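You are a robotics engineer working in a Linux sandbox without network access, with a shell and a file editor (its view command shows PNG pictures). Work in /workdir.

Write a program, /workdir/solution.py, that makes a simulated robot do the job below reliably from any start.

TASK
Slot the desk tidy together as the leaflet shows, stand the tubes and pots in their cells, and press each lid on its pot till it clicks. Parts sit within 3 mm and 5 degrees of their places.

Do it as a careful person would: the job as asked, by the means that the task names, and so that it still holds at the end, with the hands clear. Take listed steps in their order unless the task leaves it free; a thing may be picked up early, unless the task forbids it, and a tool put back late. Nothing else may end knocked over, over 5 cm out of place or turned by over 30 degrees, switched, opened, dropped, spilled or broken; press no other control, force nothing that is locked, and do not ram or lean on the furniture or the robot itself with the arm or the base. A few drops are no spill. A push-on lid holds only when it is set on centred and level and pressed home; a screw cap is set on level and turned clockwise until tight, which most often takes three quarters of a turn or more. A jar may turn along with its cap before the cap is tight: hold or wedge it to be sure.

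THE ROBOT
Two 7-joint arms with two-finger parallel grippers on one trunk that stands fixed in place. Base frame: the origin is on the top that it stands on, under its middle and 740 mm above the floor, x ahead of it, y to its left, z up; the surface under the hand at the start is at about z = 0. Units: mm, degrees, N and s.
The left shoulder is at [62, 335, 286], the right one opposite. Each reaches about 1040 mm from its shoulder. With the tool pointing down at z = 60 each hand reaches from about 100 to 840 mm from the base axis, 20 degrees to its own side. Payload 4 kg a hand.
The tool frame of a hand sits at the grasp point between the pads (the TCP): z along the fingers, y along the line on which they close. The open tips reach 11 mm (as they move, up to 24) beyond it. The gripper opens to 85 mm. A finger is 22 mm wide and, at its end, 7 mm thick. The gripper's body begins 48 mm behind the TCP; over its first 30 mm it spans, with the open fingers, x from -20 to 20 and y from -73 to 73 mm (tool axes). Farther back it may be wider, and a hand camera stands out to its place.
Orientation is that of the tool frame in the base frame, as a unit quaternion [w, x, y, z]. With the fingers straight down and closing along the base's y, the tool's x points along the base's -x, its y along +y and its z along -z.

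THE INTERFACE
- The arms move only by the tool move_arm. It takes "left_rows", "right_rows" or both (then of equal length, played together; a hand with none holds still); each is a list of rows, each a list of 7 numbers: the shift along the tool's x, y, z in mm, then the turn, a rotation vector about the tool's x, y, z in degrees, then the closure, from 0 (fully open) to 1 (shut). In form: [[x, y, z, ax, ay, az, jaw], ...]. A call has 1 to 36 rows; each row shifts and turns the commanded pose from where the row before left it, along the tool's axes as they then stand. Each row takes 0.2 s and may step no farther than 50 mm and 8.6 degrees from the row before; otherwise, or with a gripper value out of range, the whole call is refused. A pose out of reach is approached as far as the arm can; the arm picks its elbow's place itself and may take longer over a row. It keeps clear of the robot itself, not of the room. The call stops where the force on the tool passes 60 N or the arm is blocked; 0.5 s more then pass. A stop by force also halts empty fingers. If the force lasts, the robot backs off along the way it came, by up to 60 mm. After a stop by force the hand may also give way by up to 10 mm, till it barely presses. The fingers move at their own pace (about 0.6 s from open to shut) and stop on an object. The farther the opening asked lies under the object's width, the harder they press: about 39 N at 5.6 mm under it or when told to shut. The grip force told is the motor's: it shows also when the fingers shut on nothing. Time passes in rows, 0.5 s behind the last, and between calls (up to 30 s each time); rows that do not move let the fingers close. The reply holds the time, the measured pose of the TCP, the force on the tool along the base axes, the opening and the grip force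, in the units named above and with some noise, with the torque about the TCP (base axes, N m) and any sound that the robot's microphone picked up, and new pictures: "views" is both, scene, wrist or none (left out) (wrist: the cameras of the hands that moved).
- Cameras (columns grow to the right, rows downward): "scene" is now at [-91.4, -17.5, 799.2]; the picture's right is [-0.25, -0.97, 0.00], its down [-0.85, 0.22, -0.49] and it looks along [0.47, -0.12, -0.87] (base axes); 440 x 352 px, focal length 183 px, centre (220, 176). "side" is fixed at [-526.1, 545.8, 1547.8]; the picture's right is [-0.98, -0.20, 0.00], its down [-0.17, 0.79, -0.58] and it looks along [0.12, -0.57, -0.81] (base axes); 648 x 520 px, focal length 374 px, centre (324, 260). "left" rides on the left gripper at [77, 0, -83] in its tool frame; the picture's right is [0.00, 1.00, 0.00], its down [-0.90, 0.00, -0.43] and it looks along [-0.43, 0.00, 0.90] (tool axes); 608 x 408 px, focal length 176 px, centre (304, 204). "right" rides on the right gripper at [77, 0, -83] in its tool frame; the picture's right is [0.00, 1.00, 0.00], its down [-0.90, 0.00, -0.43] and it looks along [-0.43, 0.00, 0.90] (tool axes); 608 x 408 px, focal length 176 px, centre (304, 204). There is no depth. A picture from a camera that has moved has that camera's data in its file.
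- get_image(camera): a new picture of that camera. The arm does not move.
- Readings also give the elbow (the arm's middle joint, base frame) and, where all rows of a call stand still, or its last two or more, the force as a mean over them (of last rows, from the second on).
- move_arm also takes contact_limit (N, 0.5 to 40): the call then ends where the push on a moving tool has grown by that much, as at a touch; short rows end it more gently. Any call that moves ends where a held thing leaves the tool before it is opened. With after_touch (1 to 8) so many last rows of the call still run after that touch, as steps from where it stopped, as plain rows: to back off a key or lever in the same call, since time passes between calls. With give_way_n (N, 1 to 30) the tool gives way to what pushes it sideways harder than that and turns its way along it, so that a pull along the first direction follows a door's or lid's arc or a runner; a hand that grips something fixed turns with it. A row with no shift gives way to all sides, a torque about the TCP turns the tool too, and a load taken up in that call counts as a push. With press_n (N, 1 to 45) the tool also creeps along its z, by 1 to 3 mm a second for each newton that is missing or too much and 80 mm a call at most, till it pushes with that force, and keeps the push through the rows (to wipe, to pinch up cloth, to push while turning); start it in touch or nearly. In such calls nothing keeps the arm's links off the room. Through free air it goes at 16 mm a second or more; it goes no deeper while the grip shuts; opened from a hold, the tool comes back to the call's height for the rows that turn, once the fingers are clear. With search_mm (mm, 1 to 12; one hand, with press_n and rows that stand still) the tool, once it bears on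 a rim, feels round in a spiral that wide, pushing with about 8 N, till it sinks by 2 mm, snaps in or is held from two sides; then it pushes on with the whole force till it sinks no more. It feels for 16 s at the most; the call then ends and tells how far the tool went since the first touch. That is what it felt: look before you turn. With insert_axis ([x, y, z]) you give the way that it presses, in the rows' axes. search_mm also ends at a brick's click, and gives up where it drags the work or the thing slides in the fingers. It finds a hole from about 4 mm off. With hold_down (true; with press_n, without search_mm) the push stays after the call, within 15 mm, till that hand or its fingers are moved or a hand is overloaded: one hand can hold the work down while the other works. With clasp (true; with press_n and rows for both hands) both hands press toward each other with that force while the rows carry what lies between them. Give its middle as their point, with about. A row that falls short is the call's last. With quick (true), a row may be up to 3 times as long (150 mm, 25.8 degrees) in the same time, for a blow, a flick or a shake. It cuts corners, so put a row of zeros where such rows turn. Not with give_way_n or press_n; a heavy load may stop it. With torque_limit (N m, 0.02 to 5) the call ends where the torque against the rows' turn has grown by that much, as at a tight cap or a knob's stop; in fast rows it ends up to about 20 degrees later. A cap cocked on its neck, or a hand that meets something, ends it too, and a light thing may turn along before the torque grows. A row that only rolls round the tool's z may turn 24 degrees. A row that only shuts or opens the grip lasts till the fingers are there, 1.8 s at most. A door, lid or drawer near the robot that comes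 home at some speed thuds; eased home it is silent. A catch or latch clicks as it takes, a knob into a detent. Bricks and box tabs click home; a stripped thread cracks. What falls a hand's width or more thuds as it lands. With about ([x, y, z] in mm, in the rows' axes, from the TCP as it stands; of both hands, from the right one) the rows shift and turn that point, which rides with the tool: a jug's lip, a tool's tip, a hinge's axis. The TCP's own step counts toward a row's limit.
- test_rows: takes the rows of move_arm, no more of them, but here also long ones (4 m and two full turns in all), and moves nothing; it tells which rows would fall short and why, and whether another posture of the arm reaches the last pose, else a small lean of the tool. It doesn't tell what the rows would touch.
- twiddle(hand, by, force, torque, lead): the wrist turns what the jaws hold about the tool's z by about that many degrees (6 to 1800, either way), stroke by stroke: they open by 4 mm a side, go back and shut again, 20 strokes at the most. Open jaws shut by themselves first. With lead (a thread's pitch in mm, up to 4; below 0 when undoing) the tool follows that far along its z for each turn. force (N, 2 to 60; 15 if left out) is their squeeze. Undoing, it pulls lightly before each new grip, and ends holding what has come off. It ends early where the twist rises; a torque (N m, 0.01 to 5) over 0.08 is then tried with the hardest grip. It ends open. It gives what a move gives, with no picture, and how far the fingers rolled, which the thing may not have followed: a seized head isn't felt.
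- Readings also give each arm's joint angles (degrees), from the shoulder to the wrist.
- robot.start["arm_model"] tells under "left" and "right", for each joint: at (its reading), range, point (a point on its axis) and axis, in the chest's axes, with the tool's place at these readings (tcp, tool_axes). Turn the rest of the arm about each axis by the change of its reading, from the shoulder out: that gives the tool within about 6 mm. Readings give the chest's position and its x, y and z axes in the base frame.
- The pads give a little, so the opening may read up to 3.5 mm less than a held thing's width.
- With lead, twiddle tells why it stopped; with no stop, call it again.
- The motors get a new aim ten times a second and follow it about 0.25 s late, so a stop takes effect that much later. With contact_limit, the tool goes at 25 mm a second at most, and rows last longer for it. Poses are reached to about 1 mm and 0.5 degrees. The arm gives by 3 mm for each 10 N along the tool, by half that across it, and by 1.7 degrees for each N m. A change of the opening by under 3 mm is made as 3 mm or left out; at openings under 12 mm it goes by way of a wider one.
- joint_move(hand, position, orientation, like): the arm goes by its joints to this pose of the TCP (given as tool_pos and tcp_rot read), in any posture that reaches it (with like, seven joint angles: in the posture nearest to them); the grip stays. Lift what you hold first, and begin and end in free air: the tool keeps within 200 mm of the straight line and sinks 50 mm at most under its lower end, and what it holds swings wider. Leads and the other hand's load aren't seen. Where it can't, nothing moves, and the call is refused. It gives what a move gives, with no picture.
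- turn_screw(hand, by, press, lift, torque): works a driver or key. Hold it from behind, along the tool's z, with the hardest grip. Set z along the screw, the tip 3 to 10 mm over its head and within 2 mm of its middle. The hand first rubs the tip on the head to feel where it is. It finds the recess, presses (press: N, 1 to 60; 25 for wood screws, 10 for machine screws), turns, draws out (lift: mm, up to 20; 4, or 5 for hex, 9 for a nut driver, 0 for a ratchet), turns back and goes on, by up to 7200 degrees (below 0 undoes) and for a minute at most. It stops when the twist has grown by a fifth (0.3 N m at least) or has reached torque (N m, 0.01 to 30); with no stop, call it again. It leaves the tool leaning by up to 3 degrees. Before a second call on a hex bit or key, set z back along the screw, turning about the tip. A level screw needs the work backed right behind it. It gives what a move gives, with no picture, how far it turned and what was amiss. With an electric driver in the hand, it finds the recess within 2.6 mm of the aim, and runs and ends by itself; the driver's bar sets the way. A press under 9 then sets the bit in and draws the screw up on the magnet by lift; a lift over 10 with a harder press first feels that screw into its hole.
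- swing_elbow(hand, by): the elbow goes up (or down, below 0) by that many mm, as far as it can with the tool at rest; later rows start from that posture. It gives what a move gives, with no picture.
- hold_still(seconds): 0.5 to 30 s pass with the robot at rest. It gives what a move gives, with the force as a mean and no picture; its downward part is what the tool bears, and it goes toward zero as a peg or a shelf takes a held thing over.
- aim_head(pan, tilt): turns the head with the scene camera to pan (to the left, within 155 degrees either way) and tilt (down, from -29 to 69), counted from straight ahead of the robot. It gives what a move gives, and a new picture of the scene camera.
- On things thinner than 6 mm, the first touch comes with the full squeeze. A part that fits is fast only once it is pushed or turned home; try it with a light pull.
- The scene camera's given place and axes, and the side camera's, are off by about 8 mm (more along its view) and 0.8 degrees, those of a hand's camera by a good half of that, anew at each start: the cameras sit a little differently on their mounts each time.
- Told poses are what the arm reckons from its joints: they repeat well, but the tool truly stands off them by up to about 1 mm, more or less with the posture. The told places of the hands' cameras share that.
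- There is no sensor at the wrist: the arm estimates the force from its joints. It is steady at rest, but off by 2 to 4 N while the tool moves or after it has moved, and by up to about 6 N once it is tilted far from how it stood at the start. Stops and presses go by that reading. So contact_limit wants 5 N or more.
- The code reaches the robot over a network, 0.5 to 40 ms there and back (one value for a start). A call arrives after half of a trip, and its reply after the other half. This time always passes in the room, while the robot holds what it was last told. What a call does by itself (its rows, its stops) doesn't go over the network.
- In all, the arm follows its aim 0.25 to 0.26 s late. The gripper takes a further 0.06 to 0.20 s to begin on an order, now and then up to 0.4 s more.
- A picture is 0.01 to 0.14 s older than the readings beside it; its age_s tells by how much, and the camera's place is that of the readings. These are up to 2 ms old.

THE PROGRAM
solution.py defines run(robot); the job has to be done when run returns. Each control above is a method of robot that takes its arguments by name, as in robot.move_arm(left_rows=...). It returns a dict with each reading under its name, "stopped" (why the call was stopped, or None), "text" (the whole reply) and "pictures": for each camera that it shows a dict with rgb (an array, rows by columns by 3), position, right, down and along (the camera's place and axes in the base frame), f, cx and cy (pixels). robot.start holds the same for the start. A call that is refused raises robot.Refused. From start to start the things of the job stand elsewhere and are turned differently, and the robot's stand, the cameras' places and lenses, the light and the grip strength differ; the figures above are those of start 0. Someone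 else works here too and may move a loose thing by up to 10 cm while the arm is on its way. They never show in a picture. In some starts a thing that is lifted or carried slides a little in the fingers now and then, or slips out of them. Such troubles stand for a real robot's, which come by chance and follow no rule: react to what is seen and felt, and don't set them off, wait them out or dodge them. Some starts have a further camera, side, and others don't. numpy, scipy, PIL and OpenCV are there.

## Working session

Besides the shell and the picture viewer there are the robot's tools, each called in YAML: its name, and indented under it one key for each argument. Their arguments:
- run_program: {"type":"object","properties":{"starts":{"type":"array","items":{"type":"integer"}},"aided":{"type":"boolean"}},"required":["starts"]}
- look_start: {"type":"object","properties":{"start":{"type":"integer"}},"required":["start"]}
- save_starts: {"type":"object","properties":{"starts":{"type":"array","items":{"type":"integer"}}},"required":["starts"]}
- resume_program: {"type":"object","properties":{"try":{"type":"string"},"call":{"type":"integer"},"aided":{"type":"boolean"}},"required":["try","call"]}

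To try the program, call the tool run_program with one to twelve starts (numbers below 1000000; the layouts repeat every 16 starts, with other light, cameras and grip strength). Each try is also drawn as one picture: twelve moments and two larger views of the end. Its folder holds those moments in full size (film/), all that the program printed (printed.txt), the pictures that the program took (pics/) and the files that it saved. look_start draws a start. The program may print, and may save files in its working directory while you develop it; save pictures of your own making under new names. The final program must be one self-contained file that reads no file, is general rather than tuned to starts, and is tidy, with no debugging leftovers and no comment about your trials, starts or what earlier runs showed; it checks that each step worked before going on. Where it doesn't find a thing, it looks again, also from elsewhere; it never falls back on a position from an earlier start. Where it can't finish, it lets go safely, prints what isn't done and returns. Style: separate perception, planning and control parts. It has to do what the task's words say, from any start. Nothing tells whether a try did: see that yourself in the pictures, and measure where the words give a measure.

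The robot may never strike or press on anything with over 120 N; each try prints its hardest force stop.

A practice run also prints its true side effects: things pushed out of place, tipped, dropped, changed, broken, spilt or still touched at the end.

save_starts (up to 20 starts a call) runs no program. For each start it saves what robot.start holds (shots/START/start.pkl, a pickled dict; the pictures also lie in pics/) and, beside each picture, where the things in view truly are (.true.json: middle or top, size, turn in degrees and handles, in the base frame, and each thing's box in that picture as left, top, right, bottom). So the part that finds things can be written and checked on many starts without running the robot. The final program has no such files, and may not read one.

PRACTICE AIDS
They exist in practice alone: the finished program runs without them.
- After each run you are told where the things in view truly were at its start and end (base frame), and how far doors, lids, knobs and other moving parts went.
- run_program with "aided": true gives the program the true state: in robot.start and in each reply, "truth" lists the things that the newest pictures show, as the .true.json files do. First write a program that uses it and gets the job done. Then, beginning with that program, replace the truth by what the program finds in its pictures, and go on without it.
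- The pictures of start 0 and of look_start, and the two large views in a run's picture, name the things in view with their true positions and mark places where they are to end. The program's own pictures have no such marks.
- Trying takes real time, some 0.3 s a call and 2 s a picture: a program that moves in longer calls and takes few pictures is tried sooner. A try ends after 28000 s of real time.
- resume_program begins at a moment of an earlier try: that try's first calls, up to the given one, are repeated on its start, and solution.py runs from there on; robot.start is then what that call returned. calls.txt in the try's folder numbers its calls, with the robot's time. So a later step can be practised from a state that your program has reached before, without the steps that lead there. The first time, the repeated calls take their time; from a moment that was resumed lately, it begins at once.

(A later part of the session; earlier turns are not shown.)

```bash
cd /workdir/dev; ./build.sh dev/rec.py; cat src/27_fallen.py
```

```text
2719 solution.py
# ======================================================================================
# Perception: fallen parts
# ======================================================================================

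def brownness(rgb):
    """A measure of colour that shadows hardly change: grey board is low in it, wood middling, brown board high."""
    logs = np.log(rgb + 6.0)
    return logs[..., 0] - logs[..., 2] + 0.16 * logs.mean(-1)


def likeness(part, rgb, wood):
    """How far each pixel's colour speaks for the part, from -1 to 1, where bare wood shows the colour `wood`."""
    if isinstance(part, Panel):
        browner = brownness(rgb) - brownness(wood)
        greener = np.log((rgb[..., 1] + 6.0) / (rgb[..., 0] + 6.0) * wood[0] / wood[1])
        votes = np.min([browner - part.shade[0], part.shade[1] - browner, 0.3 - greener], 0) / 0.06
    else:
        votes = 4.0 * tint(part, rgb.reshape(-1, 3)).reshape(rgb.shape[:2]) - 1.0
    return np.clip(votes, -1.0, 1.0) * np.clip(rgb.max(-1) / 60.0, 0.0, 1.0) ** 2


class Witness:
    """What a view shows beyond the known things: colours, at half its size, and edges."""

    def __init__(self, view, scene, look_alikes):
        self.view, self.votes = view, None
        rows, columns = np.mgrid[0:view.rgb.shape[0]:2, 0:view.rgb.shape[1]:2] + 0.5
        sideways = (np.dstack([columns, rows]) - view.centre) / view.focal
        rays = view.camera.apply(np.dstack([sideways, np.ones_like(rows)]))
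        trays, parts, alike = (np.min([solid.entry(view.camera.pos, rays) for solid in solids], 0).clip(max=2000.0)
                               for solids in (map(Solid, scene.trays()), scene.solids(), look_alikes))
        self.depth = np.float32(np.minimum(trays, parts))
        self.rgb = cv2.resize(view.rgb, rows.shape[::-1], interpolation=cv2.INTER_AREA)
        self.wood = self.rgb[(view.free[::2, ::2] > 0) & (trays < parts)]
        self.explained = cv2.dilate(np.uint8(alike < np.minimum(trays, parts + 1.0)), np.ones((3, 3))) > 0
        logs = cv2.GaussianBlur(np.log(view.rgb + 15.0), (0, 0), 0.8)
        slopes = (np.gradient(logs, axis=1) + 1j * np.gradient(logs, axis=0)) ** 2
        known = np.kron(cv2.morphologyEx(self.depth, cv2.MORPH_GRADIENT, np.ones((3, 3))) > 14.0, np.ones((2, 2)))
        slopes = slopes.mean(-1) / (np.abs(slopes).mean(-1) + 0.035 ** 2) * view.free * (1.0 - 0.6 * known)
        self.edges = cv2.GaussianBlur(np.float32(np.dstack([slopes.real, slopes.imag])), (0, 0), 0.8)

    def ask_for(self, part, wood):
        votes = np.minimum(likeness(part, self.rgb, wood), np.where(self.explained, 0.2, 1.0))
        self.votes = np.float32(votes * self.view.free[::2, ::2])

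    def _sight(self, points):
        view = self.view
        pixels = view.project(points)
        depth = view.pick(self.depth, pixels / 2 - 0.25, cv2.INTER_NEAREST)
        return pixels, (points - view.camera.pos) @ view.camera.rot[:, 2] < depth + 4.0

    def colour(self, points):
        """How far the colour at rows of points speaks for the part asked for; 0 where they are hidden."""
        pixels, in_sight = self._sight(points)
        return self.view.pick(self.votes, pixels / 2 - 0.25) * in_sight

    def halo(self, corners):
        """How far the colour just outside the outline of each row of corners speaks for the part too."""
        pixels, ways = self.view.project(corners), circle(1.0, 0.0, 12)[:, :2]
        middles = pixels.mean(1, keepdims=True)
        reach = ((pixels - middles) @ ways.T).max(1) + 4.0
        return self.view.pick(self.votes, (middles + reach[..., None] * ways) / 2 - 0.25).clip(0.0).mean(1)

    def lines(self, points, ahead):
        """How well the picture's edges run from rows of points toward those ahead, from -1 to 1."""
        pixels, in_sight = self._sight(points)
        run, edges = (self.view.project(ahead) - pixels) @ [1, 1j], self.view.pick(self.edges, pixels) @ [1, -1j]
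        return -(edges * run ** 2).real / (np.abs(run) ** 2 + 1e-3) * in_sight


def panel_lines(panel, x=0.0, spacing=4.0):
    """The border and the sides of the notches in a plane of a panel."""
    border = panel.border() + [x, 0.0, 0.0]
    return (sum(line_edge(a, b, unit((a + b) / 2 - border.mean(0)), ANY_CHANGE, 0, spacing)
                for a, b in zip(border, np.roll(border, -1, 0)))
            + sum(line_edge([x, y + side * NOTCH / 2, low + 1.0], [x, y + side * NOTCH / 2, high - 1.0], [0, side, 0],
                            ANY_CHANGE, NOTCHES, spacing) for y, low, high in panel.notches for side in (-1, 1)))


class Search:
    """A search for a part that may lie any way up.  Many poses are tried at once, each as its middle and its axes."""

    def __init__(self, views, part, scene):
        self.part = part
        unlike = [other for other in PARTS if isinstance(other, Panel) and not isinstance(part, Panel)]
        look_alikes = [*scene.solids(but=unlike), *map(Solid, scene.leaflets())]
        self.witnesses = [Witness(view, scene, look_alikes) for view in views]
        wood = np.concatenate([witness.wood for witness in self.witnesses])
        for witness in self.witnesses:
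            witness.ask_for(part, np.median(wood, 0) if len(wood) else np.array([200.0, 175.0, 145.0]))
        self.tops = np.concatenate([pose.apply(other.outline()[::4]) for other, pose in scene.poses().items()])
        self.supports = KDTree(self.tops)
        self.random = np.random.default_rng(0)

    def _placed(self, points, middles, axes):
        return (points - self.part.middle) @ axes.transpose(0, 2, 1) + middles[:, None]

    def _cuts(self, middles, axes):
        """How many points on the tops of known things lie above the panel."""
        panel, tops = self.part, self.tops[np.linalg.norm(self.tops - middles.mean(0), axis=1) < 260.0]
        local = (tops - middles[:, None]) @ axes + panel.middle
        drop = local[..., 0] / np.where(np.abs(axes[:, 2:, 0]) < 0.05, 0.05, axes[:, 2:, 0])
        y, z = local[..., 1] - drop * axes[:, 2:, 1], local[..., 2] - drop * axes[:, 2:, 2]
        return ((drop > 6.0) & (np.abs(y) < panel.half_length - 4.0) & (z > 4.0) & (z < panel.top(y) - 4.0)).sum(1)

    def _afloat(self, middles, lowest):
        """How unlikely it is that the part rests as high as it does, for want of a known thing near it."""
        gaps = self.supports.query(middles)[0] - np.linalg.norm(self.part.corners() - self.part.middle, axis=1).max()
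        return 0.03 * np.minimum(lowest - BASE_TOP - 10.0, gaps + 20.0).clip(0.0)

    def _panel_scores(self, middles, axes, sharp):
        panel, lines, border = self.part, panel_lines(self.part, spacing=12.0), self.part.border(6.0)
        halo = np.linspace(border, np.roll(border, -1, 0), 4, endpoint=False).reshape(-1, 3)
        inside, outside, starts, ends = (self._placed(points, middles, axes) for points in
                                         (panel.filling(), halo, lines.points, lines.points + lines.along))
        scores = []
        for witness in self.witnesses:
            facing = (unit(witness.view.camera.pos - middles) * axes[:, :, 0]).sum(1)
            score = np.abs(facing) ** 0.5 * (witness.colour(inside).mean(1) - witness.colour(outside).clip(0.0).mean(1))
            to_face = (np.sign(facing)[:, None] * BOARD / 2 * axes[:, :, 0])[:, None]
            scores.append(score + 1.5 * witness.lines(starts + to_face, ends + to_face).mean(1) if sharp else score)
        return np.mean(scores, 0) - 0.1 * self._cuts(middles, axes).clip(max=5)

    def scores(self, middles, axes, sharp=True):
        """How well the views bear the poses out: by colour, and with `sharp` by edges too."""
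        corners = self._placed(self.part.corners(), middles, axes)
        lowest = corners[..., 2].min(1)
        unlikely = -0.1 * lowest.clip(max=0.0) + self._afloat(middles, lowest)
        if isinstance(self.part, Panel):
            return self._panel_scores(middles, axes, sharp) - unlikely
        inside = self._placed(self.part.filling(), middles, axes)
        scores = [witness.colour(inside).mean(1) - witness.halo(corners) for witness in self.witnesses]
        return np.mean(scores, 0) - unlikely

    def _scatter(self, place, reach, number, yaw=None):
        """Random poses round a place, mostly such as things come to rest in; with a yaw, leaning ones along it."""
        def often(usual, unusual):
            return np.where(self.random.random(number) < 0.6, usual, unusual)

        uniform = partial(self.random.uniform, size=number)
        if yaw is None:
            angles = np.c_[often(self.random.choice([-90, 0, 90], number) + uniform(-12, 12), uniform(-180, 180)),
                           often(uniform(-3, 3), self.random.normal(0, 18, number)), uniform(0, 360)]
            rest = often(uniform(0, BASE_TOP), uniform(0, 90))
        else:
            angles = np.c_[uniform(-60, 60), uniform(-2, 2), yaw + uniform(-6, 6)]
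            rest = uniform(RACK_FLOOR, BASE_TOP + 2.0)
        axes = Rotation.from_euler("yxz", angles, degrees=True).as_matrix()
        lowest = self._placed(self.part.corners(), np.zeros((number, 3)), axes)[..., 2].min(1)
        return place * [1, 1, 0] + np.c_[uniform(-reach, reach), uniform(-reach, reach), rest - lowest], axes

    def guesses(self, place, reach, yaw=None, count=8):
        """The likeliest poses round a place: the best of many, improved by ever smaller random steps."""
        batches = [self._scatter(place, reach, 10000, yaw) for _ in range(6 if yaw is None else 2)]
        scores = np.concatenate([self.scores(*batch, sharp=yaw is not None) for batch in batches])
        middles, axes = (np.concatenate(values) for values in zip(*batches))
        rounds = list(zip((1000, 600, 400, 300, 200, 150, 100, 60, 60, 60), np.geomspace(12.0, 1.5, 10)))
        for keep, step in rounds if yaw is None else rounds[5:]:
            brood = 6000 // keep
            parents = np.repeat(np.argsort(-scores)[:keep], brood)
            steps = step * self.random.normal(size=(len(parents), 6)) * self.random.random((len(parents), 1))
            steps[::brood] = 0.0
            middles, axes = middles[parents] + steps[:, :3], axes[parents] @ turn(steps[:, 3:] * [1, 2, 1])
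            scores = self.scores(middles, axes, sharp=step < 7.0)
            best = scores.reshape(keep, brood).argmax(1) + brood * np.arange(keep)
            middles, axes, scores = middles[best], axes[best], scores[best]
        poses = []
        for index in np.argsort(-scores):
            pose = Pose(middles[index] - axes[index] @ self.part.middle, axes[index])
            if all(np.linalg.norm(pose.pos - other.pos) > 5.0 for other in poses):
                poses.append(pose)
        return poses[:count]


def likely_place(views, part, scene):
    """The place on the table where the views show a fallen cup's or a lid's colour best."""
    search, grid = Search(views, part, scene), Area(*TABLE, 8.0)
    middles = np.c_[grid.x.ravel(), grid.y.ravel(), np.full(grid.x.size, min(part.height / 2, CUP_RADIUS))]
    ways_up = [about_z(yaw) @ turn([0.0, 90.0 * isinstance(part, Cup), 0.0]) for yaw in (0.0, 45.0, 90.0, 135.0)]
    scores = np.max([search.scores(middles, np.tile(axes, (len(middles), 1, 1))) for axes in ways_up], 0)
    return middles[scores.argmax()] * [1, 1, 0]


def edges_any_way(part, view, pose):
    """The edges that a part shows plainly in the view."""
    eye = pose.local(view.camera.pos)
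    if isinstance(part, Panel):
        lines = panel_lines(part, math.copysign(BOARD / 2, eye[0]))
        sight = unit(eye - lines.points)
        return lines[np.where(lines.label == NOTCHES, np.abs(sight[:, 0]) > 0.35, (sight * lines.across).sum(1) < 0.15)]
    if isinstance(part, Cup):
        bodies = [cylinder(CUP_RADIUS, 0.0, part.height)]
        ends = circle_edge(CUP_BORE, part.height * (eye[2] > 0.0), -1.0)
        plain = np.abs(unit(eye - ends.points)[:, 2]) > 0.2 if not 0.0 < eye[2] < part.height else []
    else:
        bodies = [cylinder(CUP_RADIUS, PLUG, LID_DISC), cylinder(CUP_BORE, 0.0, PLUG),
                  cylinder(KNOB_RADIUS, LID_DISC, part.height, 12)]
        ends = circle_edge(KNOB_RADIUS, part.height, 1.0, BLUE, KNOB, 20)
        plain = unit(eye - ends.points)[:, 2] > 0.2
    return silhouette(view, pose, bodies, ANY_CHANGE) + ends[plain]


def fit_any_way(views, part, guess, blockers=(), reaches=(5, 3, 2, 1.5), slack=(6, 6, 6, 8, 8, 8)):
    """A part's pose near the guess, whichever way up it is."""
    panels = [(part, level(0.0, 0.0, 0.0))] if isinstance(part, Panel) else []
    slack = slack if panels else [*slack[:5], 0.0]
    return fit_edges(views, partial(edges_any_way, part), guess, slack, reaches, blockers, panels=panels)


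def find_any_way(views, part, scene, place, reach):
    """The likeliest pose for a part that has fallen round a place.

    A panel is known by its colour, flutes and notches; it is likelier to lie flat, or to stand in or by its groove."""
    search, blockers = Search(views, part, scene), [*scene.solids(), *map(Solid, scene.trays(BASE_TOP - 3.0))]

    def judged(guess, favour=1.0, **options):
        fit = fit_any_way(views, part, guess, blockers, **options)
        score, colour = (search.scores(fit.pose.apply([part.middle]), fit.pose.rot[None], sharp)[0]
                         for sharp in (True, False))
        flutes = fit.count(FLUTES) / max(40, sum(match.expected for match in fit.matches[len(views):]))
        marks = np.clip(max(colour, 0.0) / 0.5 + flutes / 0.6 + fit.count(NOTCHES) / 150, 0.1, 1.0)
        sureness = favour * marks * fit.share() ** 2 * np.clip(score, 0.0, 1.0) ** 0.5
        note('judged', part, fit, score, favour)
        return sureness * favour ** 1.5 * fit.count() ** 0.7 * (1.0 + flutes), Sighting(sureness, fit.pose)

    verdicts = [judged(pose) for guess in search.guesses(place, reach) for pose in (guess, part.turned_over(guess))]
    if isinstance(part, Panel):
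        for groove in (scene.seat(part), scene.base @ part.home):
            if np.linalg.norm(groove.pos - place) < reach:
                verdicts += [judged(guess) for guess in search.guesses(groove.pos, 70.0, groove.yaw, 5)]
                verdicts.append(judged(groove, 1.4, reaches=(2, 1.5), slack=(1, 0.3, 0, 0, 3, 0)))
        best = max(verdicts, key=first)[1].pose
        verdicts += [judged(part.laid_flat(best, z), 1.1, slack=(0.3, 6, 6, 8, 0, 0))
                     for z in (BOARD / 2, BASE_TOP + BOARD / 2)]
    return max(verdicts, key=first)[1]


def hollowness(views, pot, pose, blockers):
    """How far the views show a pot's top as a hole, which is dark or unevenly lit, and not as its even card foot."""
    rings = np.r_[circle(5.0, pot.height, 6), circle(11.0, pot.height, 12)], circle(CUP_RADIUS - 1.8, pot.height)
    total = 0.0
    for view in views:
        facing = unit(pose.local(view.camera.pos) - pot.height * UP)[2]
        disc, rim = (np.log(view.colours(pose.apply(points), blockers)[:, 0] + 6.0) for points in rings)
        if facing > 0.2 and min(len(disc), len(rim)) > 8:
            total += facing * np.clip(np.percentile(rim, 75) - np.median(disc) + 2.0 * disc.std() - 1.25, -0.6, 0.6)
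    return total


def right_way_up(views, cup, pose, last, scene):
    """Which end of a cup is its top: a pot's is open; a tube's is the higher, or the farther from its last place."""
    ways = (pose, cup.turned_over(pose))
    if cup in POTS:
        return max(ways, key=lambda way: hollowness(views, cup, way, scene.solids(but=[cup])))
    return min(ways, key=lambda way: np.linalg.norm(way.pos - last) + 10.0 * max(0.0, way.tilt - 95.0))


# ======================================================================================
# Perception: held parts
# ======================================================================================

def fit_held_by_edges(views, panel, guess):
    """The pose of a panel that is held by its edges, where it may have slid along or swung."""
    fits = [fit_any_way(views, panel, guess.nudged([0, along, 0, 0, 0, swing]), reaches=(4, 2, 1.5))
            for along in (0.0, -7.0, 7.0, -14.0, 14.0) for swing in (0.0, -8.0, 8.0)]
    return max(fits, key=Fit.count)


def fit_held_by_top(views, panel, guess):
    """The pose of a panel that is held by its faces, anywhere near the guess in its own plane."""
    fits = [fit_any_way(views, panel, guess.nudged([0, along, up, pitch, 0, 0]), reaches=(4, 2, 1.5),
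                        slack=(1, 9, 9, 9, 0.5, 0.5))
            for along, up, pitch in itertools.product((0.0, -9.0, 9.0), (0.0, -8.0, 8.0, -16.0), (0.0, -6.0, 6.0))]
    return max(fits, key=Fit.count)
```

run_program:
  starts: [110,113,103]
  aided: true

```text
start 110: the program ran to its end; ended at 917 s after 657 calls; force stops 0; side effects: none; picture: runs/029_start110/film.png
truly, at the start (base frame, mm): grooved base middle [309.0, -80.0, 8.0], turned -87.0 degrees; sloping panel middle [355.0, 163.0, 43.0], turned -90.0 degrees; sloping panel middle [355.0, 129.0, 43.0], turned -90.0 degrees; sloping panel middle [355.0, 95.0, 43.0], turned -90.0 degrees; sloping panel middle [355.0, 61.0, 43.0], turned -90.0 degrees; low slotted panel middle [436.0, -100.0, 23.0], turned -90.0 degrees; medium slotted panel middle [470.0, -100.0, 30.0], turned -90.0 degrees; tall slotted panel middle [504.0, -100.0, 37.0], turned -90.0 degrees; blue pen tube middle [305.0, -238.0, 56.0], turned -35.0 degrees; teal pen tube middle [450.0, -419.0, 50.0], turned -161.0 degrees; purple pen tube middle [449.0, -302.0, 44.0], turned -118.0 degrees; red little pot middle [259.0, -322.0, 31.0], turned -110.0 degrees; orange little pot middle [146.0, -148.0, 31.0], turned 96.0 degrees; yellow little pot middle [358.0, -367.0, 31.0], turned 124.0 degrees; red pot lid middle [167.0, 74.0, 13.0], turned 160.0 degrees; orange pot lid middle [483.0, 56.0, 13.0], turned 19.0 degrees
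truly, at the end (base frame, mm): grooved base middle [310.0, -81.0, 8.0], turned -86.0 degrees; sloping panel middle [304.0, 3.0, 44.0], turned -86.0 degrees; sloping panel middle [308.0, -53.0, 44.0], turned -86.0 degrees; sloping panel middle [311.0, -109.0, 44.0], turned -86.0 degrees; sloping panel middle [315.0, -165.0, 44.0], turned -86.0 degrees; low slotted panel middle [253.0, -85.0, 32.0], turned -86.0 degrees; medium slotted panel middle [309.0, -81.0, 39.0], turned -86.0 degrees; tall slotted panel middle [365.0, -78.0, 46.0], turned -86.0 degrees; blue pen tube middle [335.0, -24.0, 71.0], turned -11.0 degrees; teal pen tube middle [338.0, -80.0, 65.0], turned -107.0 degrees; purple pen tube middle [342.0, -135.0, 59.0], turned 15.0 degrees; red little pot middle [278.0, -28.0, 46.0], turned 73.0 degrees; orange little pot middle [281.0, -83.0, 46.0], turned 110.0 degrees; yellow little pot middle [286.0, -139.0, 46.0], turned 173.0 degrees; red pot lid middle [278.0, -28.0, 84.0], turned 133.0 degrees; orange pot lid middle [281.0, -83.0, 84.0], turned 23.0 degrees
off: 0.6 0.5 1.1 1.0 1.3 1.0 1.1 0.2 1.0 1.3 0.9 1.1 0.2 0.9 1.1 -
time 917.3 views 146

start 113: the program ran to its end; ended at 928 s after 659 calls; force stops 0; side effects: none; picture: runs/029_start113/film.png
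truly, at the start (base frame, mm): grooved base middle [311.0, -45.0, 8.0], turned -86.0 degrees; sloping panel middle [355.0, 213.0, 43.0], turned -90.0 degrees; sloping panel middle [355.0, 179.0, 43.0], turned -90.0 degrees; sloping panel middle [355.0, 145.0, 43.0], turned -90.0 degrees; sloping panel middle [355.0, 111.0, 43.0], turned -90.0 degrees; low slotted panel middle [436.0, -50.0, 23.0], turned -90.0 degrees; medium slotted panel middle [470.0, -50.0, 30.0], turned -90.0 degrees; tall slotted panel middle [504.0, -50.0, 37.0], turned -90.0 degrees; blue pen tube middle [344.0, -364.0, 56.0], turned -23.0 degrees; teal pen tube middle [159.0, -227.0, 50.0], turned -55.0 degrees; purple pen tube middle [463.0, -228.0, 44.0], turned -122.0 degrees; red little pot middle [250.0, -208.0, 31.0], turned -99.0 degrees; orange little pot middle [178.0, 7.0, 31.0], turned -134.0 degrees; yellow little pot middle [592.0, -321.0, 31.0], turned -123.0 degrees; red pot lid middle [135.0, -91.0, 13.0], turned 119.0 degrees; orange pot lid middle [576.0, 233.0, 13.0], turned 123.0 degrees
truly, at the end (base frame, mm): grooved base middle [318.0, -46.0, 8.0], turned -86.0 degrees; sloping panel middle [311.0, 38.0, 44.0], turned -86.0 degrees; sloping panel middle [315.0, -18.0, 44.0], turned -86.0 degrees; sloping panel middle [319.0, -74.0, 44.0], turned -86.0 degrees; sloping panel middle [323.0, -130.0, 44.0], turned -86.0 degrees; low slotted panel middle [261.0, -51.0, 32.0], turned -86.0 degrees; medium slotted panel middle [317.0, -47.0, 39.0], turned -86.0 degrees; tall slotted panel middle [373.0, -43.0, 46.0], turned -86.0 degrees; blue pen tube middle [340.0, 13.0, 71.0], turned 40.0 degrees; teal pen tube middle [346.0, -44.0, 65.0], turned -29.0 degrees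; purple pen tube middle [350.0, -99.0, 59.0], turned -108.0 degrees; red little pot middle [286.0, 8.0, 46.0], turned -125.0 degrees; orange little pot middle [288.0, -48.0, 46.0], turned -90.0 degrees; yellow little pot middle [294.0, -104.0, 46.0], turned -160.0 degrees; red pot lid middle [286.0, 8.0, 84.0], turned 161.0 degrees; orange pot lid middle [288.0, -48.0, 84.0], turned 77.0 degrees
off: 1.3 1.2 1.1 1.0 1.3 1.4 1.6 0.9 0.1 2.3 0.2 2.1 0.2 0.2 2.1 -
time 928.2 views 152

start 103: the program ran to its end; ended at 1505 s after 833 calls; force stops 0; side effects: none; picture: runs/029_start103/film.png
truly, at the start (base frame, mm): grooved base middle [329.0, 15.0, 8.0], turned -93.0 degrees; sloping panel middle [355.0, 263.0, 43.0], turned -90.0 degrees; sloping panel middle [355.0, 229.0, 43.0], turned -90.0 degrees; sloping panel middle [355.0, 195.0, 43.0], turned -90.0 degrees; sloping panel middle [355.0, 161.0, 43.0], turned -90.0 degrees; low slotted panel middle [436.0, 0.0, 23.0], turned -90.0 degrees; medium slotted panel middle [470.0, 0.0, 30.0], turned -90.0 degrees; tall slotted panel middle [504.0, 0.0, 37.0], turned -90.0 degrees; blue pen tube middle [536.0, -222.0, 56.0], turned -73.0 degrees; teal pen tube middle [487.0, -310.0, 50.0], turned 115.0 degrees; purple pen tube middle [89.0, -126.0, 44.0], turned -121.0 degrees; red little pot middle [280.0, -210.0, 31.0], turned 108.0 degrees; orange little pot middle [114.0, -45.0, 31.0], turned -32.0 degrees; yellow little pot middle [430.0, -146.0, 31.0], turned 52.0 degrees; red pot lid middle [181.0, 31.0, 13.0], turned 123.0 degrees; orange pot lid middle [149.0, 143.0, 13.0], turned 175.0 degrees
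truly, at the end (base frame, mm): grooved base middle [325.0, 15.0, 8.0], turned -94.0 degrees; sloping panel middle [330.0, 98.0, 44.0], turned -94.0 degrees; sloping panel middle [327.0, 42.0, 44.0], turned -94.0 degrees; sloping panel middle [323.0, -13.0, 44.0], turned -94.0 degrees; sloping panel middle [319.0, -69.0, 44.0], turned -94.0 degrees; low slotted panel middle [268.0, 18.0, 32.0], turned -94.0 degrees; medium slotted panel middle [324.0, 15.0, 39.0], turned -94.0 degrees; tall slotted panel middle [380.0, 11.0, 46.0], turned -94.0 degrees; blue pen tube middle [358.0, 70.0, 71.0], turned -37.0 degrees; teal pen tube middle [354.0, 12.0, 65.0], turned 161.0 degrees; purple pen tube middle [350.0, -43.0, 59.0], turned -5.0 degrees; red little pot middle [300.0, 72.0, 46.0], turned -144.0 degrees; orange little pot middle [297.0, 17.0, 46.0], turned 34.0 degrees; yellow little pot middle [293.0, -39.0, 46.0], turned 58.0 degrees; red pot lid middle [300.0, 72.0, 84.0], turned 139.0 degrees; orange pot lid middle [297.0, 17.0, 84.0], turned 151.0 degrees
Not finished: the yellow pot lid could not be taken.  Not fitted: yellow pot lid.
off: 1.3 1.1 0.5 0.6 0.9 1.0 1.5 1.0 1.5 1.6 1.3 0.1 0.2 1.3 0.1 -
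time 1505.3 views 225
```

```bash
cd /workdir/dev; for s in 110 113; do echo "== $s"; grep -E "retry|DROP|missed|fell short|TROUBLE|straightened|searched|refound|PINCH|DRAG|SLIP|found orange pot lid" ../runs/029_start$s/log.txt | cut -c1-170; done; echo == 103; grep -n "found" ../runs/029_start103/log.txt; awk '/PART yellow pot lid/{f=1} f' ../runs/029_start103/log.txt | cut -c1-190 | head -90
```

```text
== 110
126 v21   found orange pot lid 0.61 [482.8  55.8] err[0.2 0.2 0. ] tilt0
525 v91   searched teal tube 0.55 [ 449.9 -419.1    0. ] 0 err[0.1 0.1 0. ] tilt0
== 113
118 v21   found orange pot lid 0.43 [574.9 232.4] err[1.1 0.6 0. ] tilt0
717 v119   missed [134.3 -90.9  38. ] F[0.  0.8 1.5] op28.0 
748 v124   searched red pot lid 0.72 [151.   -2.8  -1.8] 1 err[ 0.1 -0.3  1.8] tilt0
776 v129   searched red pot lid 0.59 [150.9  -2.6   0. ] 0 err[ 0.1 -0.4  0. ] tilt0
== 103
6:111 v21   found purple tube 0.49 [  88.6 -126. ] err[ 0.4 -0.   0. ] tilt0
7:111 v21   found teal tube 0.64 [ 487.4 -309.7] err[-0.4 -0.3  0. ] tilt0
8:111 v21   found blue tube 0.77 [ 535.7 -221.4] err[ 0.3 -0.6  0. ] tilt0
9:111 v21   found red pot 0.72 [ 281.  -209.6] err[-1.  -0.4  0. ] tilt0
10:111 v21   found orange pot 0.61 [113.4 -45.5] err[0.6 0.5 0. ] tilt0
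11:111 v21   found yellow pot 0.75 [ 430.2 -145.7] err[-0.2 -0.3  0. ] tilt0
12:111 v21   found red pot lid 0.55 [180.7  31. ] err[ 0.3 -0.   0. ] tilt0
13:111 v21   found orange pot lid 0.51 [149.9 141.6] err[-0.9  1.4  0. ] tilt0
14:111 v21   found yellow pot lid 0.26 [125.2 249. ] 
832 v140 PART yellow pot lid right 29 [ 0.  0. 39.] 24 130.0 200.0
846 v141   confirm yellow pot lid 0.24 [123.5 251.4] 
871 v145   searched yellow pot lid 0.74 [123.7 251.6  -1.7] 1 
871 v145 PART yellow pot lid right 29 [ 0.  0. 39.] 24 130.0 200.0
884 v146   confirm yellow pot lid 0.23 [123.8 251.3] 
886 v146    swing [ 99.  36.  43.  84. -51.  66. -93.] -> [ 99.  36.  43.  84. -51.  66. -93.] [198.4  75.5  -0.5] 0.0 None
908 v150   searched yellow pot lid 0.73 [123.6 251.6  -1.6] 1 
908 v150 PART yellow pot lid right 29 [ 0.  0. 39.] 24 130.0 200.0
921 v151   confirm yellow pot lid 0.21 [123.7 251.6] 
946 v155   searched yellow pot lid 0.72 [123.5 251.6  -1.8] 2 
946 v155 PART yellow pot lid right 29 [ 0.  0. 39.] 24 130.0 200.0
958 v156   confirm yellow pot lid 0.23 [123.5 251.7] 
984 v160   searched yellow pot lid 0.73 [123.6 251.5  -1.5] 1 
984 v160 PART yellow pot lid right 29 [ 0.  0. 39.] 24 130.0 200.0
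997 v161   confirm yellow pot lid 0.22 [123.5 251.7] 
1023 v165   searched yellow pot lid 0.73 [123.4 251.5  -1.7] 1 
1023 v165 PART yellow pot lid right 29 [ 0.  0. 39.] 24 130.0 200.0
1036 v166   confirm yellow pot lid 0.21 [123.8 251.4] 
1055 v168    swing [ 81.  38.  25.  69. -15.  76.   3.] -> [ 81.  38.  25.  69. -15.  76.   3.] [346.1   8.6   0. ] 0.0 None
1066 v170   searched yellow pot lid 0.74 [123.4 251.6  -1.8] 2 
1066 v170 PART yellow pot lid right 29 [ 0.  0. 39.] 24 130.0 200.0
1080 v171   confirm yellow pot lid 0.22 [123.4 251.7] 
1106 v175   searched yellow pot lid 0.70 [123.6 251.5  -1.8] 1 
1106 v175 PART yellow pot lid right 29 [ 0.  0. 39.] 24 130.0 200.0
1118 v176   confirm yellow pot lid 0.22 [123.4 251.8] 
1143 v180   searched yellow pot lid 0.73 [123.5 251.6  -1.8] 1 
1168 v184   searched yellow pot lid 0.71 [123.5 251.3  -1.7] 1 
1168 v184 PART yellow pot lid right 29 [ 0.  0. 39.] 24 130.0 200.0
1182 v185   confirm yellow pot lid 0.21 [123.6 251.3] 
1211 v189   searched yellow pot lid 0.75 [123.5 251.5  -1.5] 2 
1211 v189 PART yellow pot lid right 29 [ 0.  0. 39.] 24 130.0 200.0
1225 v190   confirm yellow pot lid 0.23 [123.6 251.6] 
1255 v194   searched yellow pot lid 0.71 [123.6 251.5  -1.6] 1 
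1255 v194 PART yellow pot lid right 29 [ 0.  0. 39.] 24 130.0 200.0
1269 v195   confirm yellow pot lid 0.22 [123.8 251.4] 
1293 v199   searched yellow pot lid 0.72 [123.8 251.6  -1.9] 2 
1293 v199 PART yellow pot lid right 29 [ 0.  0. 39.] 24 130.0 200.0
1306 v200   confirm yellow pot lid 0.22 [123.7 251.4] 
1331 v204   searched yellow pot lid 0.71 [123.6 251.5  -2. ] 1 
1331 v204 PART yellow pot lid right 29 [ 0.  0. 39.] 24 130.0 200.0
1344 v205   confirm yellow pot lid 0.22 [123.2 251.7] 
1372 v209   searched yellow pot lid 0.74 [123.5 251.4  -1.9] 1 
1372 v209 PART yellow pot lid right 29 [ 0.  0. 39.] 24 130.0 200.0
1385 v210   confirm yellow pot lid 0.23 [123.5 251.5] 
1416 v214   searched yellow pot lid 0.72 [123.5 251.5  -1.6] 1 
1416 v214 PART yellow pot lid right 29 [ 0.  0. 39.] 24 130.0 200.0
1429 v215   confirm yellow pot lid 0.22 [123.5 251.2] 
1454 v219   searched yellow pot lid 0.72 [123.7 251.6  -1.7] 2 
1454 v219 PART yellow pot lid right 29 [ 0.  0. 39.] 24 130.0 200.0
1467 v220   confirm yellow pot lid 0.21 [123.7 251.2] 
1492 v224   searched yellow pot lid 0.75 [123.7 251.5  -1.6] 1 
1492 v224 TROUBLE Traceback (most recent call last):
  File "solution.py", line 2612, in run
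    job.do()
    ~~~~~~^^
  File "solution.py", line 2586, in do
    self.do_step(step)
    ~~~~~~~~~~~~^^^^^^
  File "solution.py", line 2564, in do_step
    self.fit(part)
    ~~~~~~~~^^^^^^
  File "solution.py", line 2546, in fit
    self.install(part)
    ~~~~~~~~~~~~^^^^^^
  File "solution.py", line 2522, in install
    plan = self.take(part)
  File "solution.py", line 2382, in take
    raise Baffled(f"the {part.name} could not be taken")
<run_path>.Baffled: the yellow pot lid could not be taken

1505 v224 END
```

View /workdir/runs/029_start103/film.png

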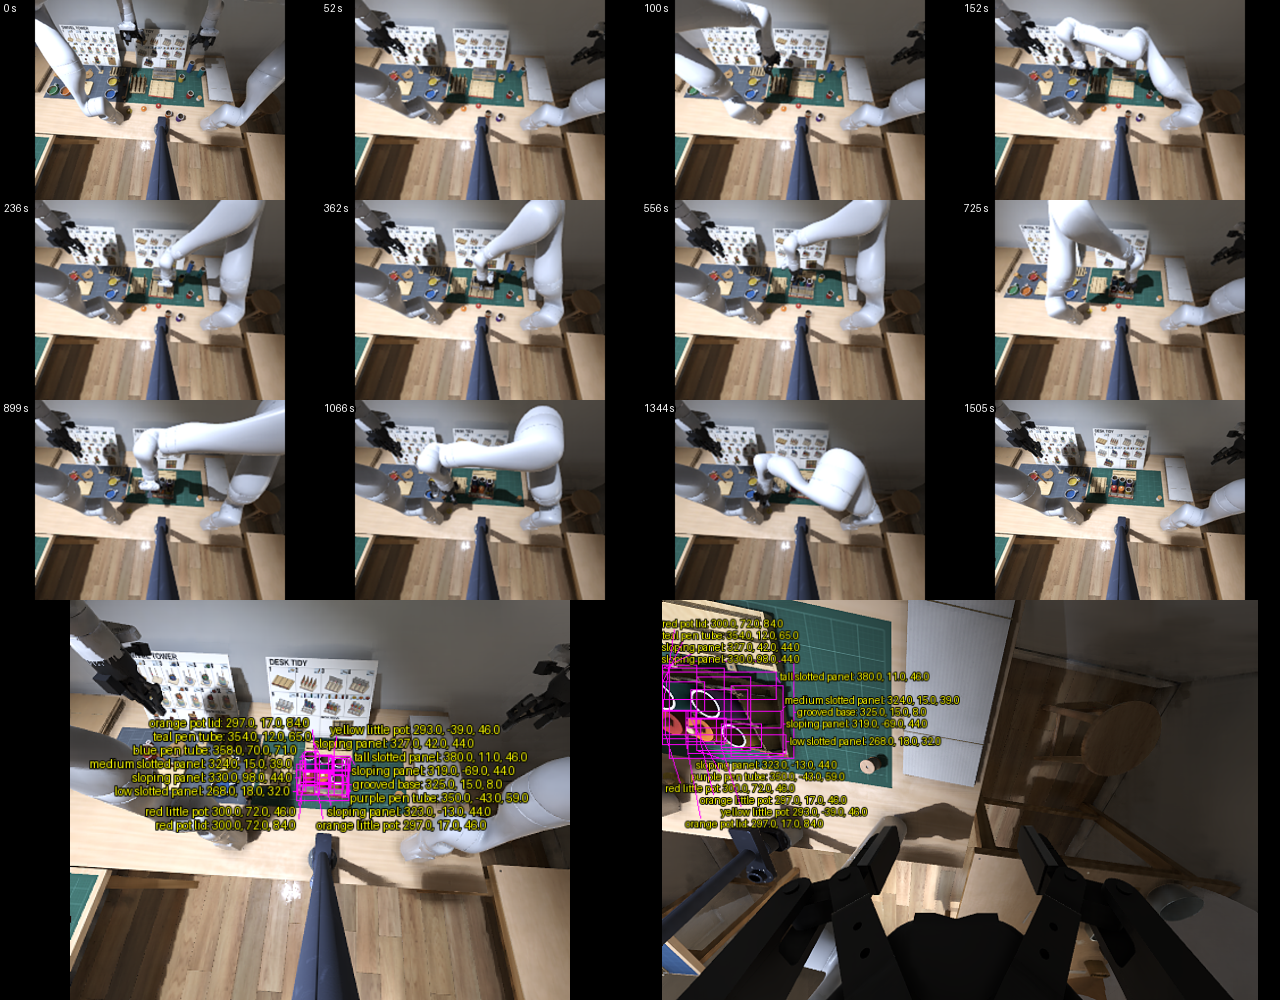

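```bash
cd /workdir/dev; cat dv.py; cat sy.py | head -40; ls ../runs/ | awk -F_ '{print $1}' | uniq -c; du -sh ../runs; df -h /workdir | tail -1
```

```text
import sys,pickle,glob,numpy as np,cv2,types,os
sys.path.insert(0,'/workdir/dev')
src=''.join(open(f).read() for f in sorted(glob.glob('/workdir/dev/src/*.py')))
open('/tmp/sol_mod.py','w').write(src); sys.path.insert(0,'/tmp')
from sol_mod import *
import sol_mod
NOTES={}
sol_mod.note=lambda t,*a: NOTES.__setitem__(t,a)
from vt import save
np.set_printoptions(precision=2,suppress=True,linewidth=200)
def rundir(n):
    if isinstance(n,tuple): return sorted(glob.glob(f'/workdir/runs/{int(n[0]):03d}_start{n[1]}'))[0]
    if isinstance(n,str): return sorted(glob.glob(f'/workdir/runs/*_start{n}'))[-1]
    return sorted(glob.glob(f'/workdir/runs/{int(n):03d}_*'))[0]
def truth(s):
    import json
    return {(t['name'] if t['name']!='sloping panel' else f"sl{i}"):t for i,t in enumerate(json.load(open(f'/workdir/shots/{s%16}/pics/000_scene.true.json'))['things'])}
def views(n,mount=None):
    out=[]
    with open(rundir(n)+'/views.pkl','rb') as fh:
        while True:
            try: d=pickle.load(fh)
            except EOFError: break
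            v=View(dict(rgb=d['rgb'],f=d['f'],cx=304,cy=204),Pose(*d['tool']),d['opening'],Pose(*d['mount']))
            v.tag,v.side,v.time,v.truth=d['tag'],d['side'],d['time'],d['truth']; out.append(v)
    for s in('left','right'):
        vs=[v for v in out if v.side==s]
        for v in vs: v.remount(vs[-1].mount)
    return out
def pic(v,sc=1.5,crop=None,gain=1,pts=(),mask=False,text=None):
    im=v.rgb.copy()
    if gain!=1: im=255*(im/255)**(1/gain)
    if mask: im[v.free==0]=im[v.free==0]*[1,.6,.6]+[40,0,0]
    x0,y0,x1,y1=crop or (0,0,608,408)
    im=np.clip(cv2.resize(im[y0:y1,x0:x1],None,fx=sc,fy=sc,interpolation=cv2.INTER_CUBIC),0,255).astype(np.uint8)
    for P,col in pts:
        P=np.asarray(P,float)
        if not len(P): continue
        q=v.project(P) if P.shape[-1]==3 else P
        for a in q.reshape(-1,2):
            if np.abs(a).max()<3000: cv2.circle(im,(int(((a[0]+.5-x0)*sc-.5)*16),int(((a[1]+.5-y0)*sc-.5)*16)),16,col,-1,cv2.LINE_AA,4)
    if text: cv2.putText(im,str(text),(3,14),0,0.5,(255,255,0),1)
    return im
def flat(v,frame,ur,vr,res=4,gain=1,grid=10):
    a=np.arange(ur[0],ur[1],1/res);b=np.arange(vr[1],vr[0],-1/res)
    P=frame.apply(np.stack(np.broadcast_arrays(a[None],b[:,None],0.),-1))
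    im=np.clip(v.pick(v.rgb,v.project(P),cv2.INTER_CUBIC),0,255)
    im=(255*(im/255.)**(1/gain)).astype(np.uint8)
    if grid:
        for g in range(int(np.ceil(ur[0]/grid))*grid,int(ur[1]),grid):
            c=int((g-ur[0])*res); cv2.putText(im,str(g),(c-10,12),0,0.33,(0,255,255),1)
            for h in range(int(np.ceil(vr[0]/grid))*grid,int(vr[1]),grid):
                r=int((vr[1]-h)*res); cv2.circle(im,(c,r),1,(0,255,255),-1)
        for h in range(int(np.ceil(vr[0]/grid))*grid,int(vr[1]),grid):
            r=int((vr[1]-h)*res); cv2.putText(im,str(h),(2,r+4),0,0.33,(0,255,255),1)
    return im
from dv import *
def setup(s):
    st=pickle.load(open(f'/workdir/shots/{s}/start.pkl','rb')); rb=types.SimpleNamespace(start=st); arms=[Arm(rb,'right'),Arm(rb,'left')]
    T=truth(s); b=T['grooved base']; sc=Scene(level(*b['centre'][:2],0,b['yaw']))
    ys=T['medium slotted panel']['centre'][1]; sc.racks={RACKS[0]:level(355,ys+212,0,-90),RACKS[1]:level(470,ys,0)}
    for p in PARTS:
        n=p.name.replace(' tube',' pen tube').replace(' pot',' little pot' if p in POTS else ' pot')
        if isinstance(p,Panel): sc.loose[p]=sc.seat(p)
        elif n in T: sc.loose[p]=level(*T[n]['centre'][:2],0)
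    return sc,arms
      1 002
      1 003
      1 004
      1 005
      1 006
      1 007
      1 008
      1 009
      8 010
      8 011
      4 012
      4 013
      4 014
      8 015
      4 016
      4 017
      4 018
      4 019
      4 020
      4 021
      4 022
      4 023
      8 024
     12 025
     12 026
      6 027
     12 028
      3 029
15G	../runs
/dev/vda        252G   17G   65G  21% /
```

```bash
cd /workdir/dev; cat vt.py | head -30; cat > a.py <<'E'
from dv import *
V=views((29,103))
lid=LIDS[2]; g=level(123.6,251.5,0)
ims=[]
for i in (141,142,143,144,145):
    v=V[i]; f=fit_round([v],lid,g); s=sight_round([v],lid,g)
    print(i,v.tag,f'{s.sureness:.2f} share{f.share(within=1.2):.2f} n{f.count(within=1.2)} knob{f.share(KNOB,within=1.2):.2f} col{colour_share(lid,[v],f.pose):.2f}',f.pose.pos, v.colours(f.pose.apply(circle(15,11))).mean(0))
    c=v.project(g.pos).astype(int); x0,y0=np.clip(c-50,0,[508,308])
    ims.append(pic(v,2.4,(x0,y0,x0+100,y0+100),gain=1.3))
cv2.imwrite('/workdir/pics/m.png',np.hstack(ims)[...,::-1])
E
python3 a.py
```

```text
import numpy as np,cv2,json,pickle
def load(f):
    p=json.load(open(f[:-4]+'.json')); p={k:(np.array(v) if isinstance(v,list) else v) for k,v in p.items()}
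    p['rgb']=cv2.imread(f)[...,::-1].copy(); return p
def proj(p,P):
    d=np.asarray(P,float)-p['position']; z=d@p['along']
    return np.stack([p['cx']+p['f']*(d@p['right'])/z,p['cy']+p['f']*(d@p['down'])/z],-1)
def rect(p,o,u,v,ur,vr,res=5,grid=10,gain=1,off=0.5):
    a=np.arange(ur[0],ur[1],1/res);b=np.arange(vr[1],vr[0],-1/res)
    P=np.array(o,float)+a[None,:,None]*np.array(u,float)+b[:,None,None]*np.array(v,float)
    q=(proj(p,P)-off).astype(np.float32)
    im=cv2.remap(p['rgb'],q[...,0],q[...,1],cv2.INTER_CUBIC)
    if gain!=1: im=(255*(im/255.)**(1/gain)).astype(np.uint8)
    if grid:
        for g in range(int(np.ceil(ur[0]/grid))*grid,int(ur[1]),grid):
            c=int((g-ur[0])*res); cv2.line(im,(c,0),(c,8),(0,255,255),1); cv2.putText(im,str(g),(c-10,20),0,0.35,(0,255,255),1)
            for h in range(int(np.ceil(vr[0]/grid))*grid,int(vr[1]),grid):
                r=int((vr[1]-h)*res); cv2.circle(im,(c,r),1,(0,255,255),-1)
        for h in range(int(np.ceil(vr[0]/grid))*grid,int(vr[1]),grid):
            r=int((vr[1]-h)*res); cv2.putText(im,str(h),(2,r+4),0,0.35,(0,255,255),1)
    return im
def save(f,ims,cols=1):
    if not isinstance(ims,list): ims=[ims]
    ims=[i if i.ndim==3 else np.dstack([i]*3) for i in ims]
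    H=max(i.shape[0] for i in ims);W=max(i.shape[1] for i in ims)
    ims=[np.pad(i,((0,H-i.shape[0]),(0,W-i.shape[1]),(0,0))) for i in ims]
    while len(ims)%cols: ims.append(np.zeros_like(ims[0]))
    cv2.imwrite(f,np.vstack([np.hstack(ims[i:i+cols]) for i in range(0,len(ims),cols)])[...,::-1])
141 take_standing<take<install<fit 0.23 share0.61 n34 knob0.29 col0.54 [123.51 251.44   0.  ] [60.86 46.69 17.28]
142 views_from<look_round<search_near<search_for 0.22 share0.62 n35 knob0.25 col0.49 [125.25 251.77   0.  ] [67.73 51.87 21.36]
143 views_from<look_round<search_near<search_for 0.28 share0.79 n44 knob0.34 col0.52 [123.01 251.     0.  ] [69.52 53.24 21.72]
144 views_from<look_round<search_near<search_for 0.27 share0.77 n43 knob0.32 col0.51 [123.79 250.04   0.  ] [80.59 62.46 26.82]
145 views_from<look_round<search_near<search_for 0.40 share0.96 n50 knob0.38 col0.59 [123.78 251.27   0.  ] [65.5  50.31 17.13]
```

View /workdir/pics/m.png

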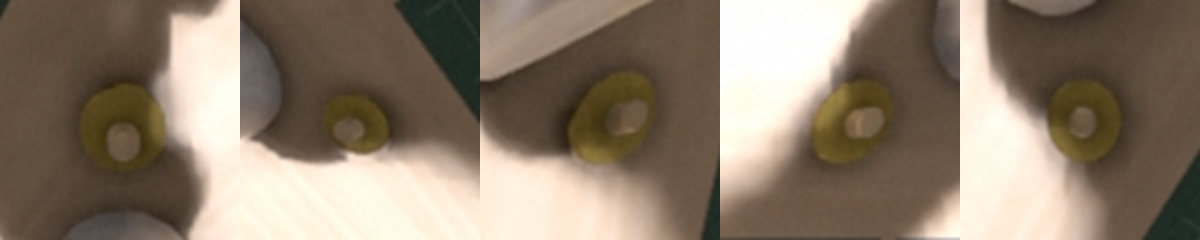

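```bash
cd /workdir/dev; cat > a.py <<'E'
from dv import *
import re
run=sys.argv[1]; n,s=re.match(r'.*/(\d+)_start(\d+)',run).groups()
V=views((int(n),s)); log=open(run+'/log.txt').read().split('\n')
rng=np.random.default_rng(0)
P={p.name:p for p in TUBES+POTS+LIDS}
for l in log:
    m=re.match(r'\d+ v(\d+) +confirm (.+?) (\d\.\d\d) \[ *(\S+) +(\S+?) *\]',l)
    if not m: continue
    i,name,su,x,y=m.groups(); p=P[name]; v=V[int(i)]; g=level(float(x),float(y),0)
    if float(su)<0.12: print('LOW',run[-12:],l); continue
    ab=[]
    for a in range(8):
        q=g.shifted(about_z(45*a)@[rng.uniform(40,70),0,0]); t=sight_round([v],p,q); ab.append(t.sureness)
    print('S',run[-12:],i,name.replace(' ','_'),su,f'{max(ab):.3f}')
E
ls -d ../runs/02[5679]_* | xargs -P2 -n1 python3 a.py > /tmp/conf.txt 2>&1; grep -c ^S /tmp/conf.txt; grep ^S /tmp/conf.txt | sort -k5 -n | head -30;  echo; grep ^S /tmp/conf.txt | sort -k6 -n | tail -12; grep -v ^S /tmp/conf.txt | cut -c1-150| head -40
```

```text
626
S /025_start86 135 yellow_pot_lid 0.13 0.013
S /026_start84 124 red_pot_lid 0.13 0.000
S /025_start82 133 yellow_pot_lid 0.15 0.003
S /025_start87 126 yellow_pot_lid 0.15 0.000
S 027_start101 132 orange_pot_lid 0.16 0.007
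S /025_start81 138 yellow_pot_lid 0.19 0.004
S /026_start89 116 red_pot_lid 0.19 0.000
S 029_start110 136 yellow_pot_lid 0.20 0.025
S 029_start103 151 yellow_pot_lid 0.21 0.000
S 029_start103 166 yellow_pot_lid 0.21 0.000
S 029_start103 185 yellow_pot_lid 0.21 0.000
S 029_start103 220 yellow_pot_lid 0.21 0.001
S 029_start110 86 teal_tube 0.21 0.001
S 029_start103 161 yellow_pot_lid 0.22 0.000
S 029_start103 171 yellow_pot_lid 0.22 0.001
S 029_start103 176 yellow_pot_lid 0.22 0.002
S 029_start103 195 yellow_pot_lid 0.22 0.001
S 029_start103 200 yellow_pot_lid 0.22 0.000
S 029_start103 205 yellow_pot_lid 0.22 0.001
S 029_start103 215 yellow_pot_lid 0.22 0.001
S /025_start87 115 red_pot_lid 0.23 0.000
S /026_start95 123 orange_pot_lid 0.23 0.006
S 029_start103 146 yellow_pot_lid 0.23 0.001
S 029_start103 156 yellow_pot_lid 0.23 0.000
S 029_start103 190 yellow_pot_lid 0.23 0.003
S 029_start103 210 yellow_pot_lid 0.23 0.000
S 029_start113 131 red_pot_lid 0.23 0.000
S /025_start86 118 orange_pot_lid 0.24 0.016
S /025_start86 142 yellow_pot_lid 0.24 0.004
S 029_start103 141 yellow_pot_lid 0.24 0.000

S 029_start113 107 orange_pot 0.74 0.145
S /025_start87 103 orange_pot 0.80 0.155
S /026_start96 101 orange_pot 0.98 0.156
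S /025_start81 114 orange_pot 0.79 0.159
S /026_start93 101 orange_pot 0.88 0.160
S /026_start91 102 orange_pot 0.80 0.165
S /026_start97 111 orange_pot 0.74 0.205
S 029_start110 112 orange_pot 0.75 0.214
S /025_start80 88 blue_tube 0.80 0.222
S /025_start87 91 blue_tube 0.77 0.246
S /026_start96 89 blue_tube 0.77 0.250
S 029_start110 111 orange_pot 0.71 0.251
LOW /025_start85 724 v123   confirm yellow pot lid 0.04 [497.6 174.9] 
LOW /026_start88 609 v96   confirm red pot 0.04 [253.1  28.7] err[58.9 76.3  0. ] tilt0
LOW /026_start91 740 v127   confirm orange pot lid 0.05 [478.4  91. ] err[-0.4 -0.   0. ] tilt0
```

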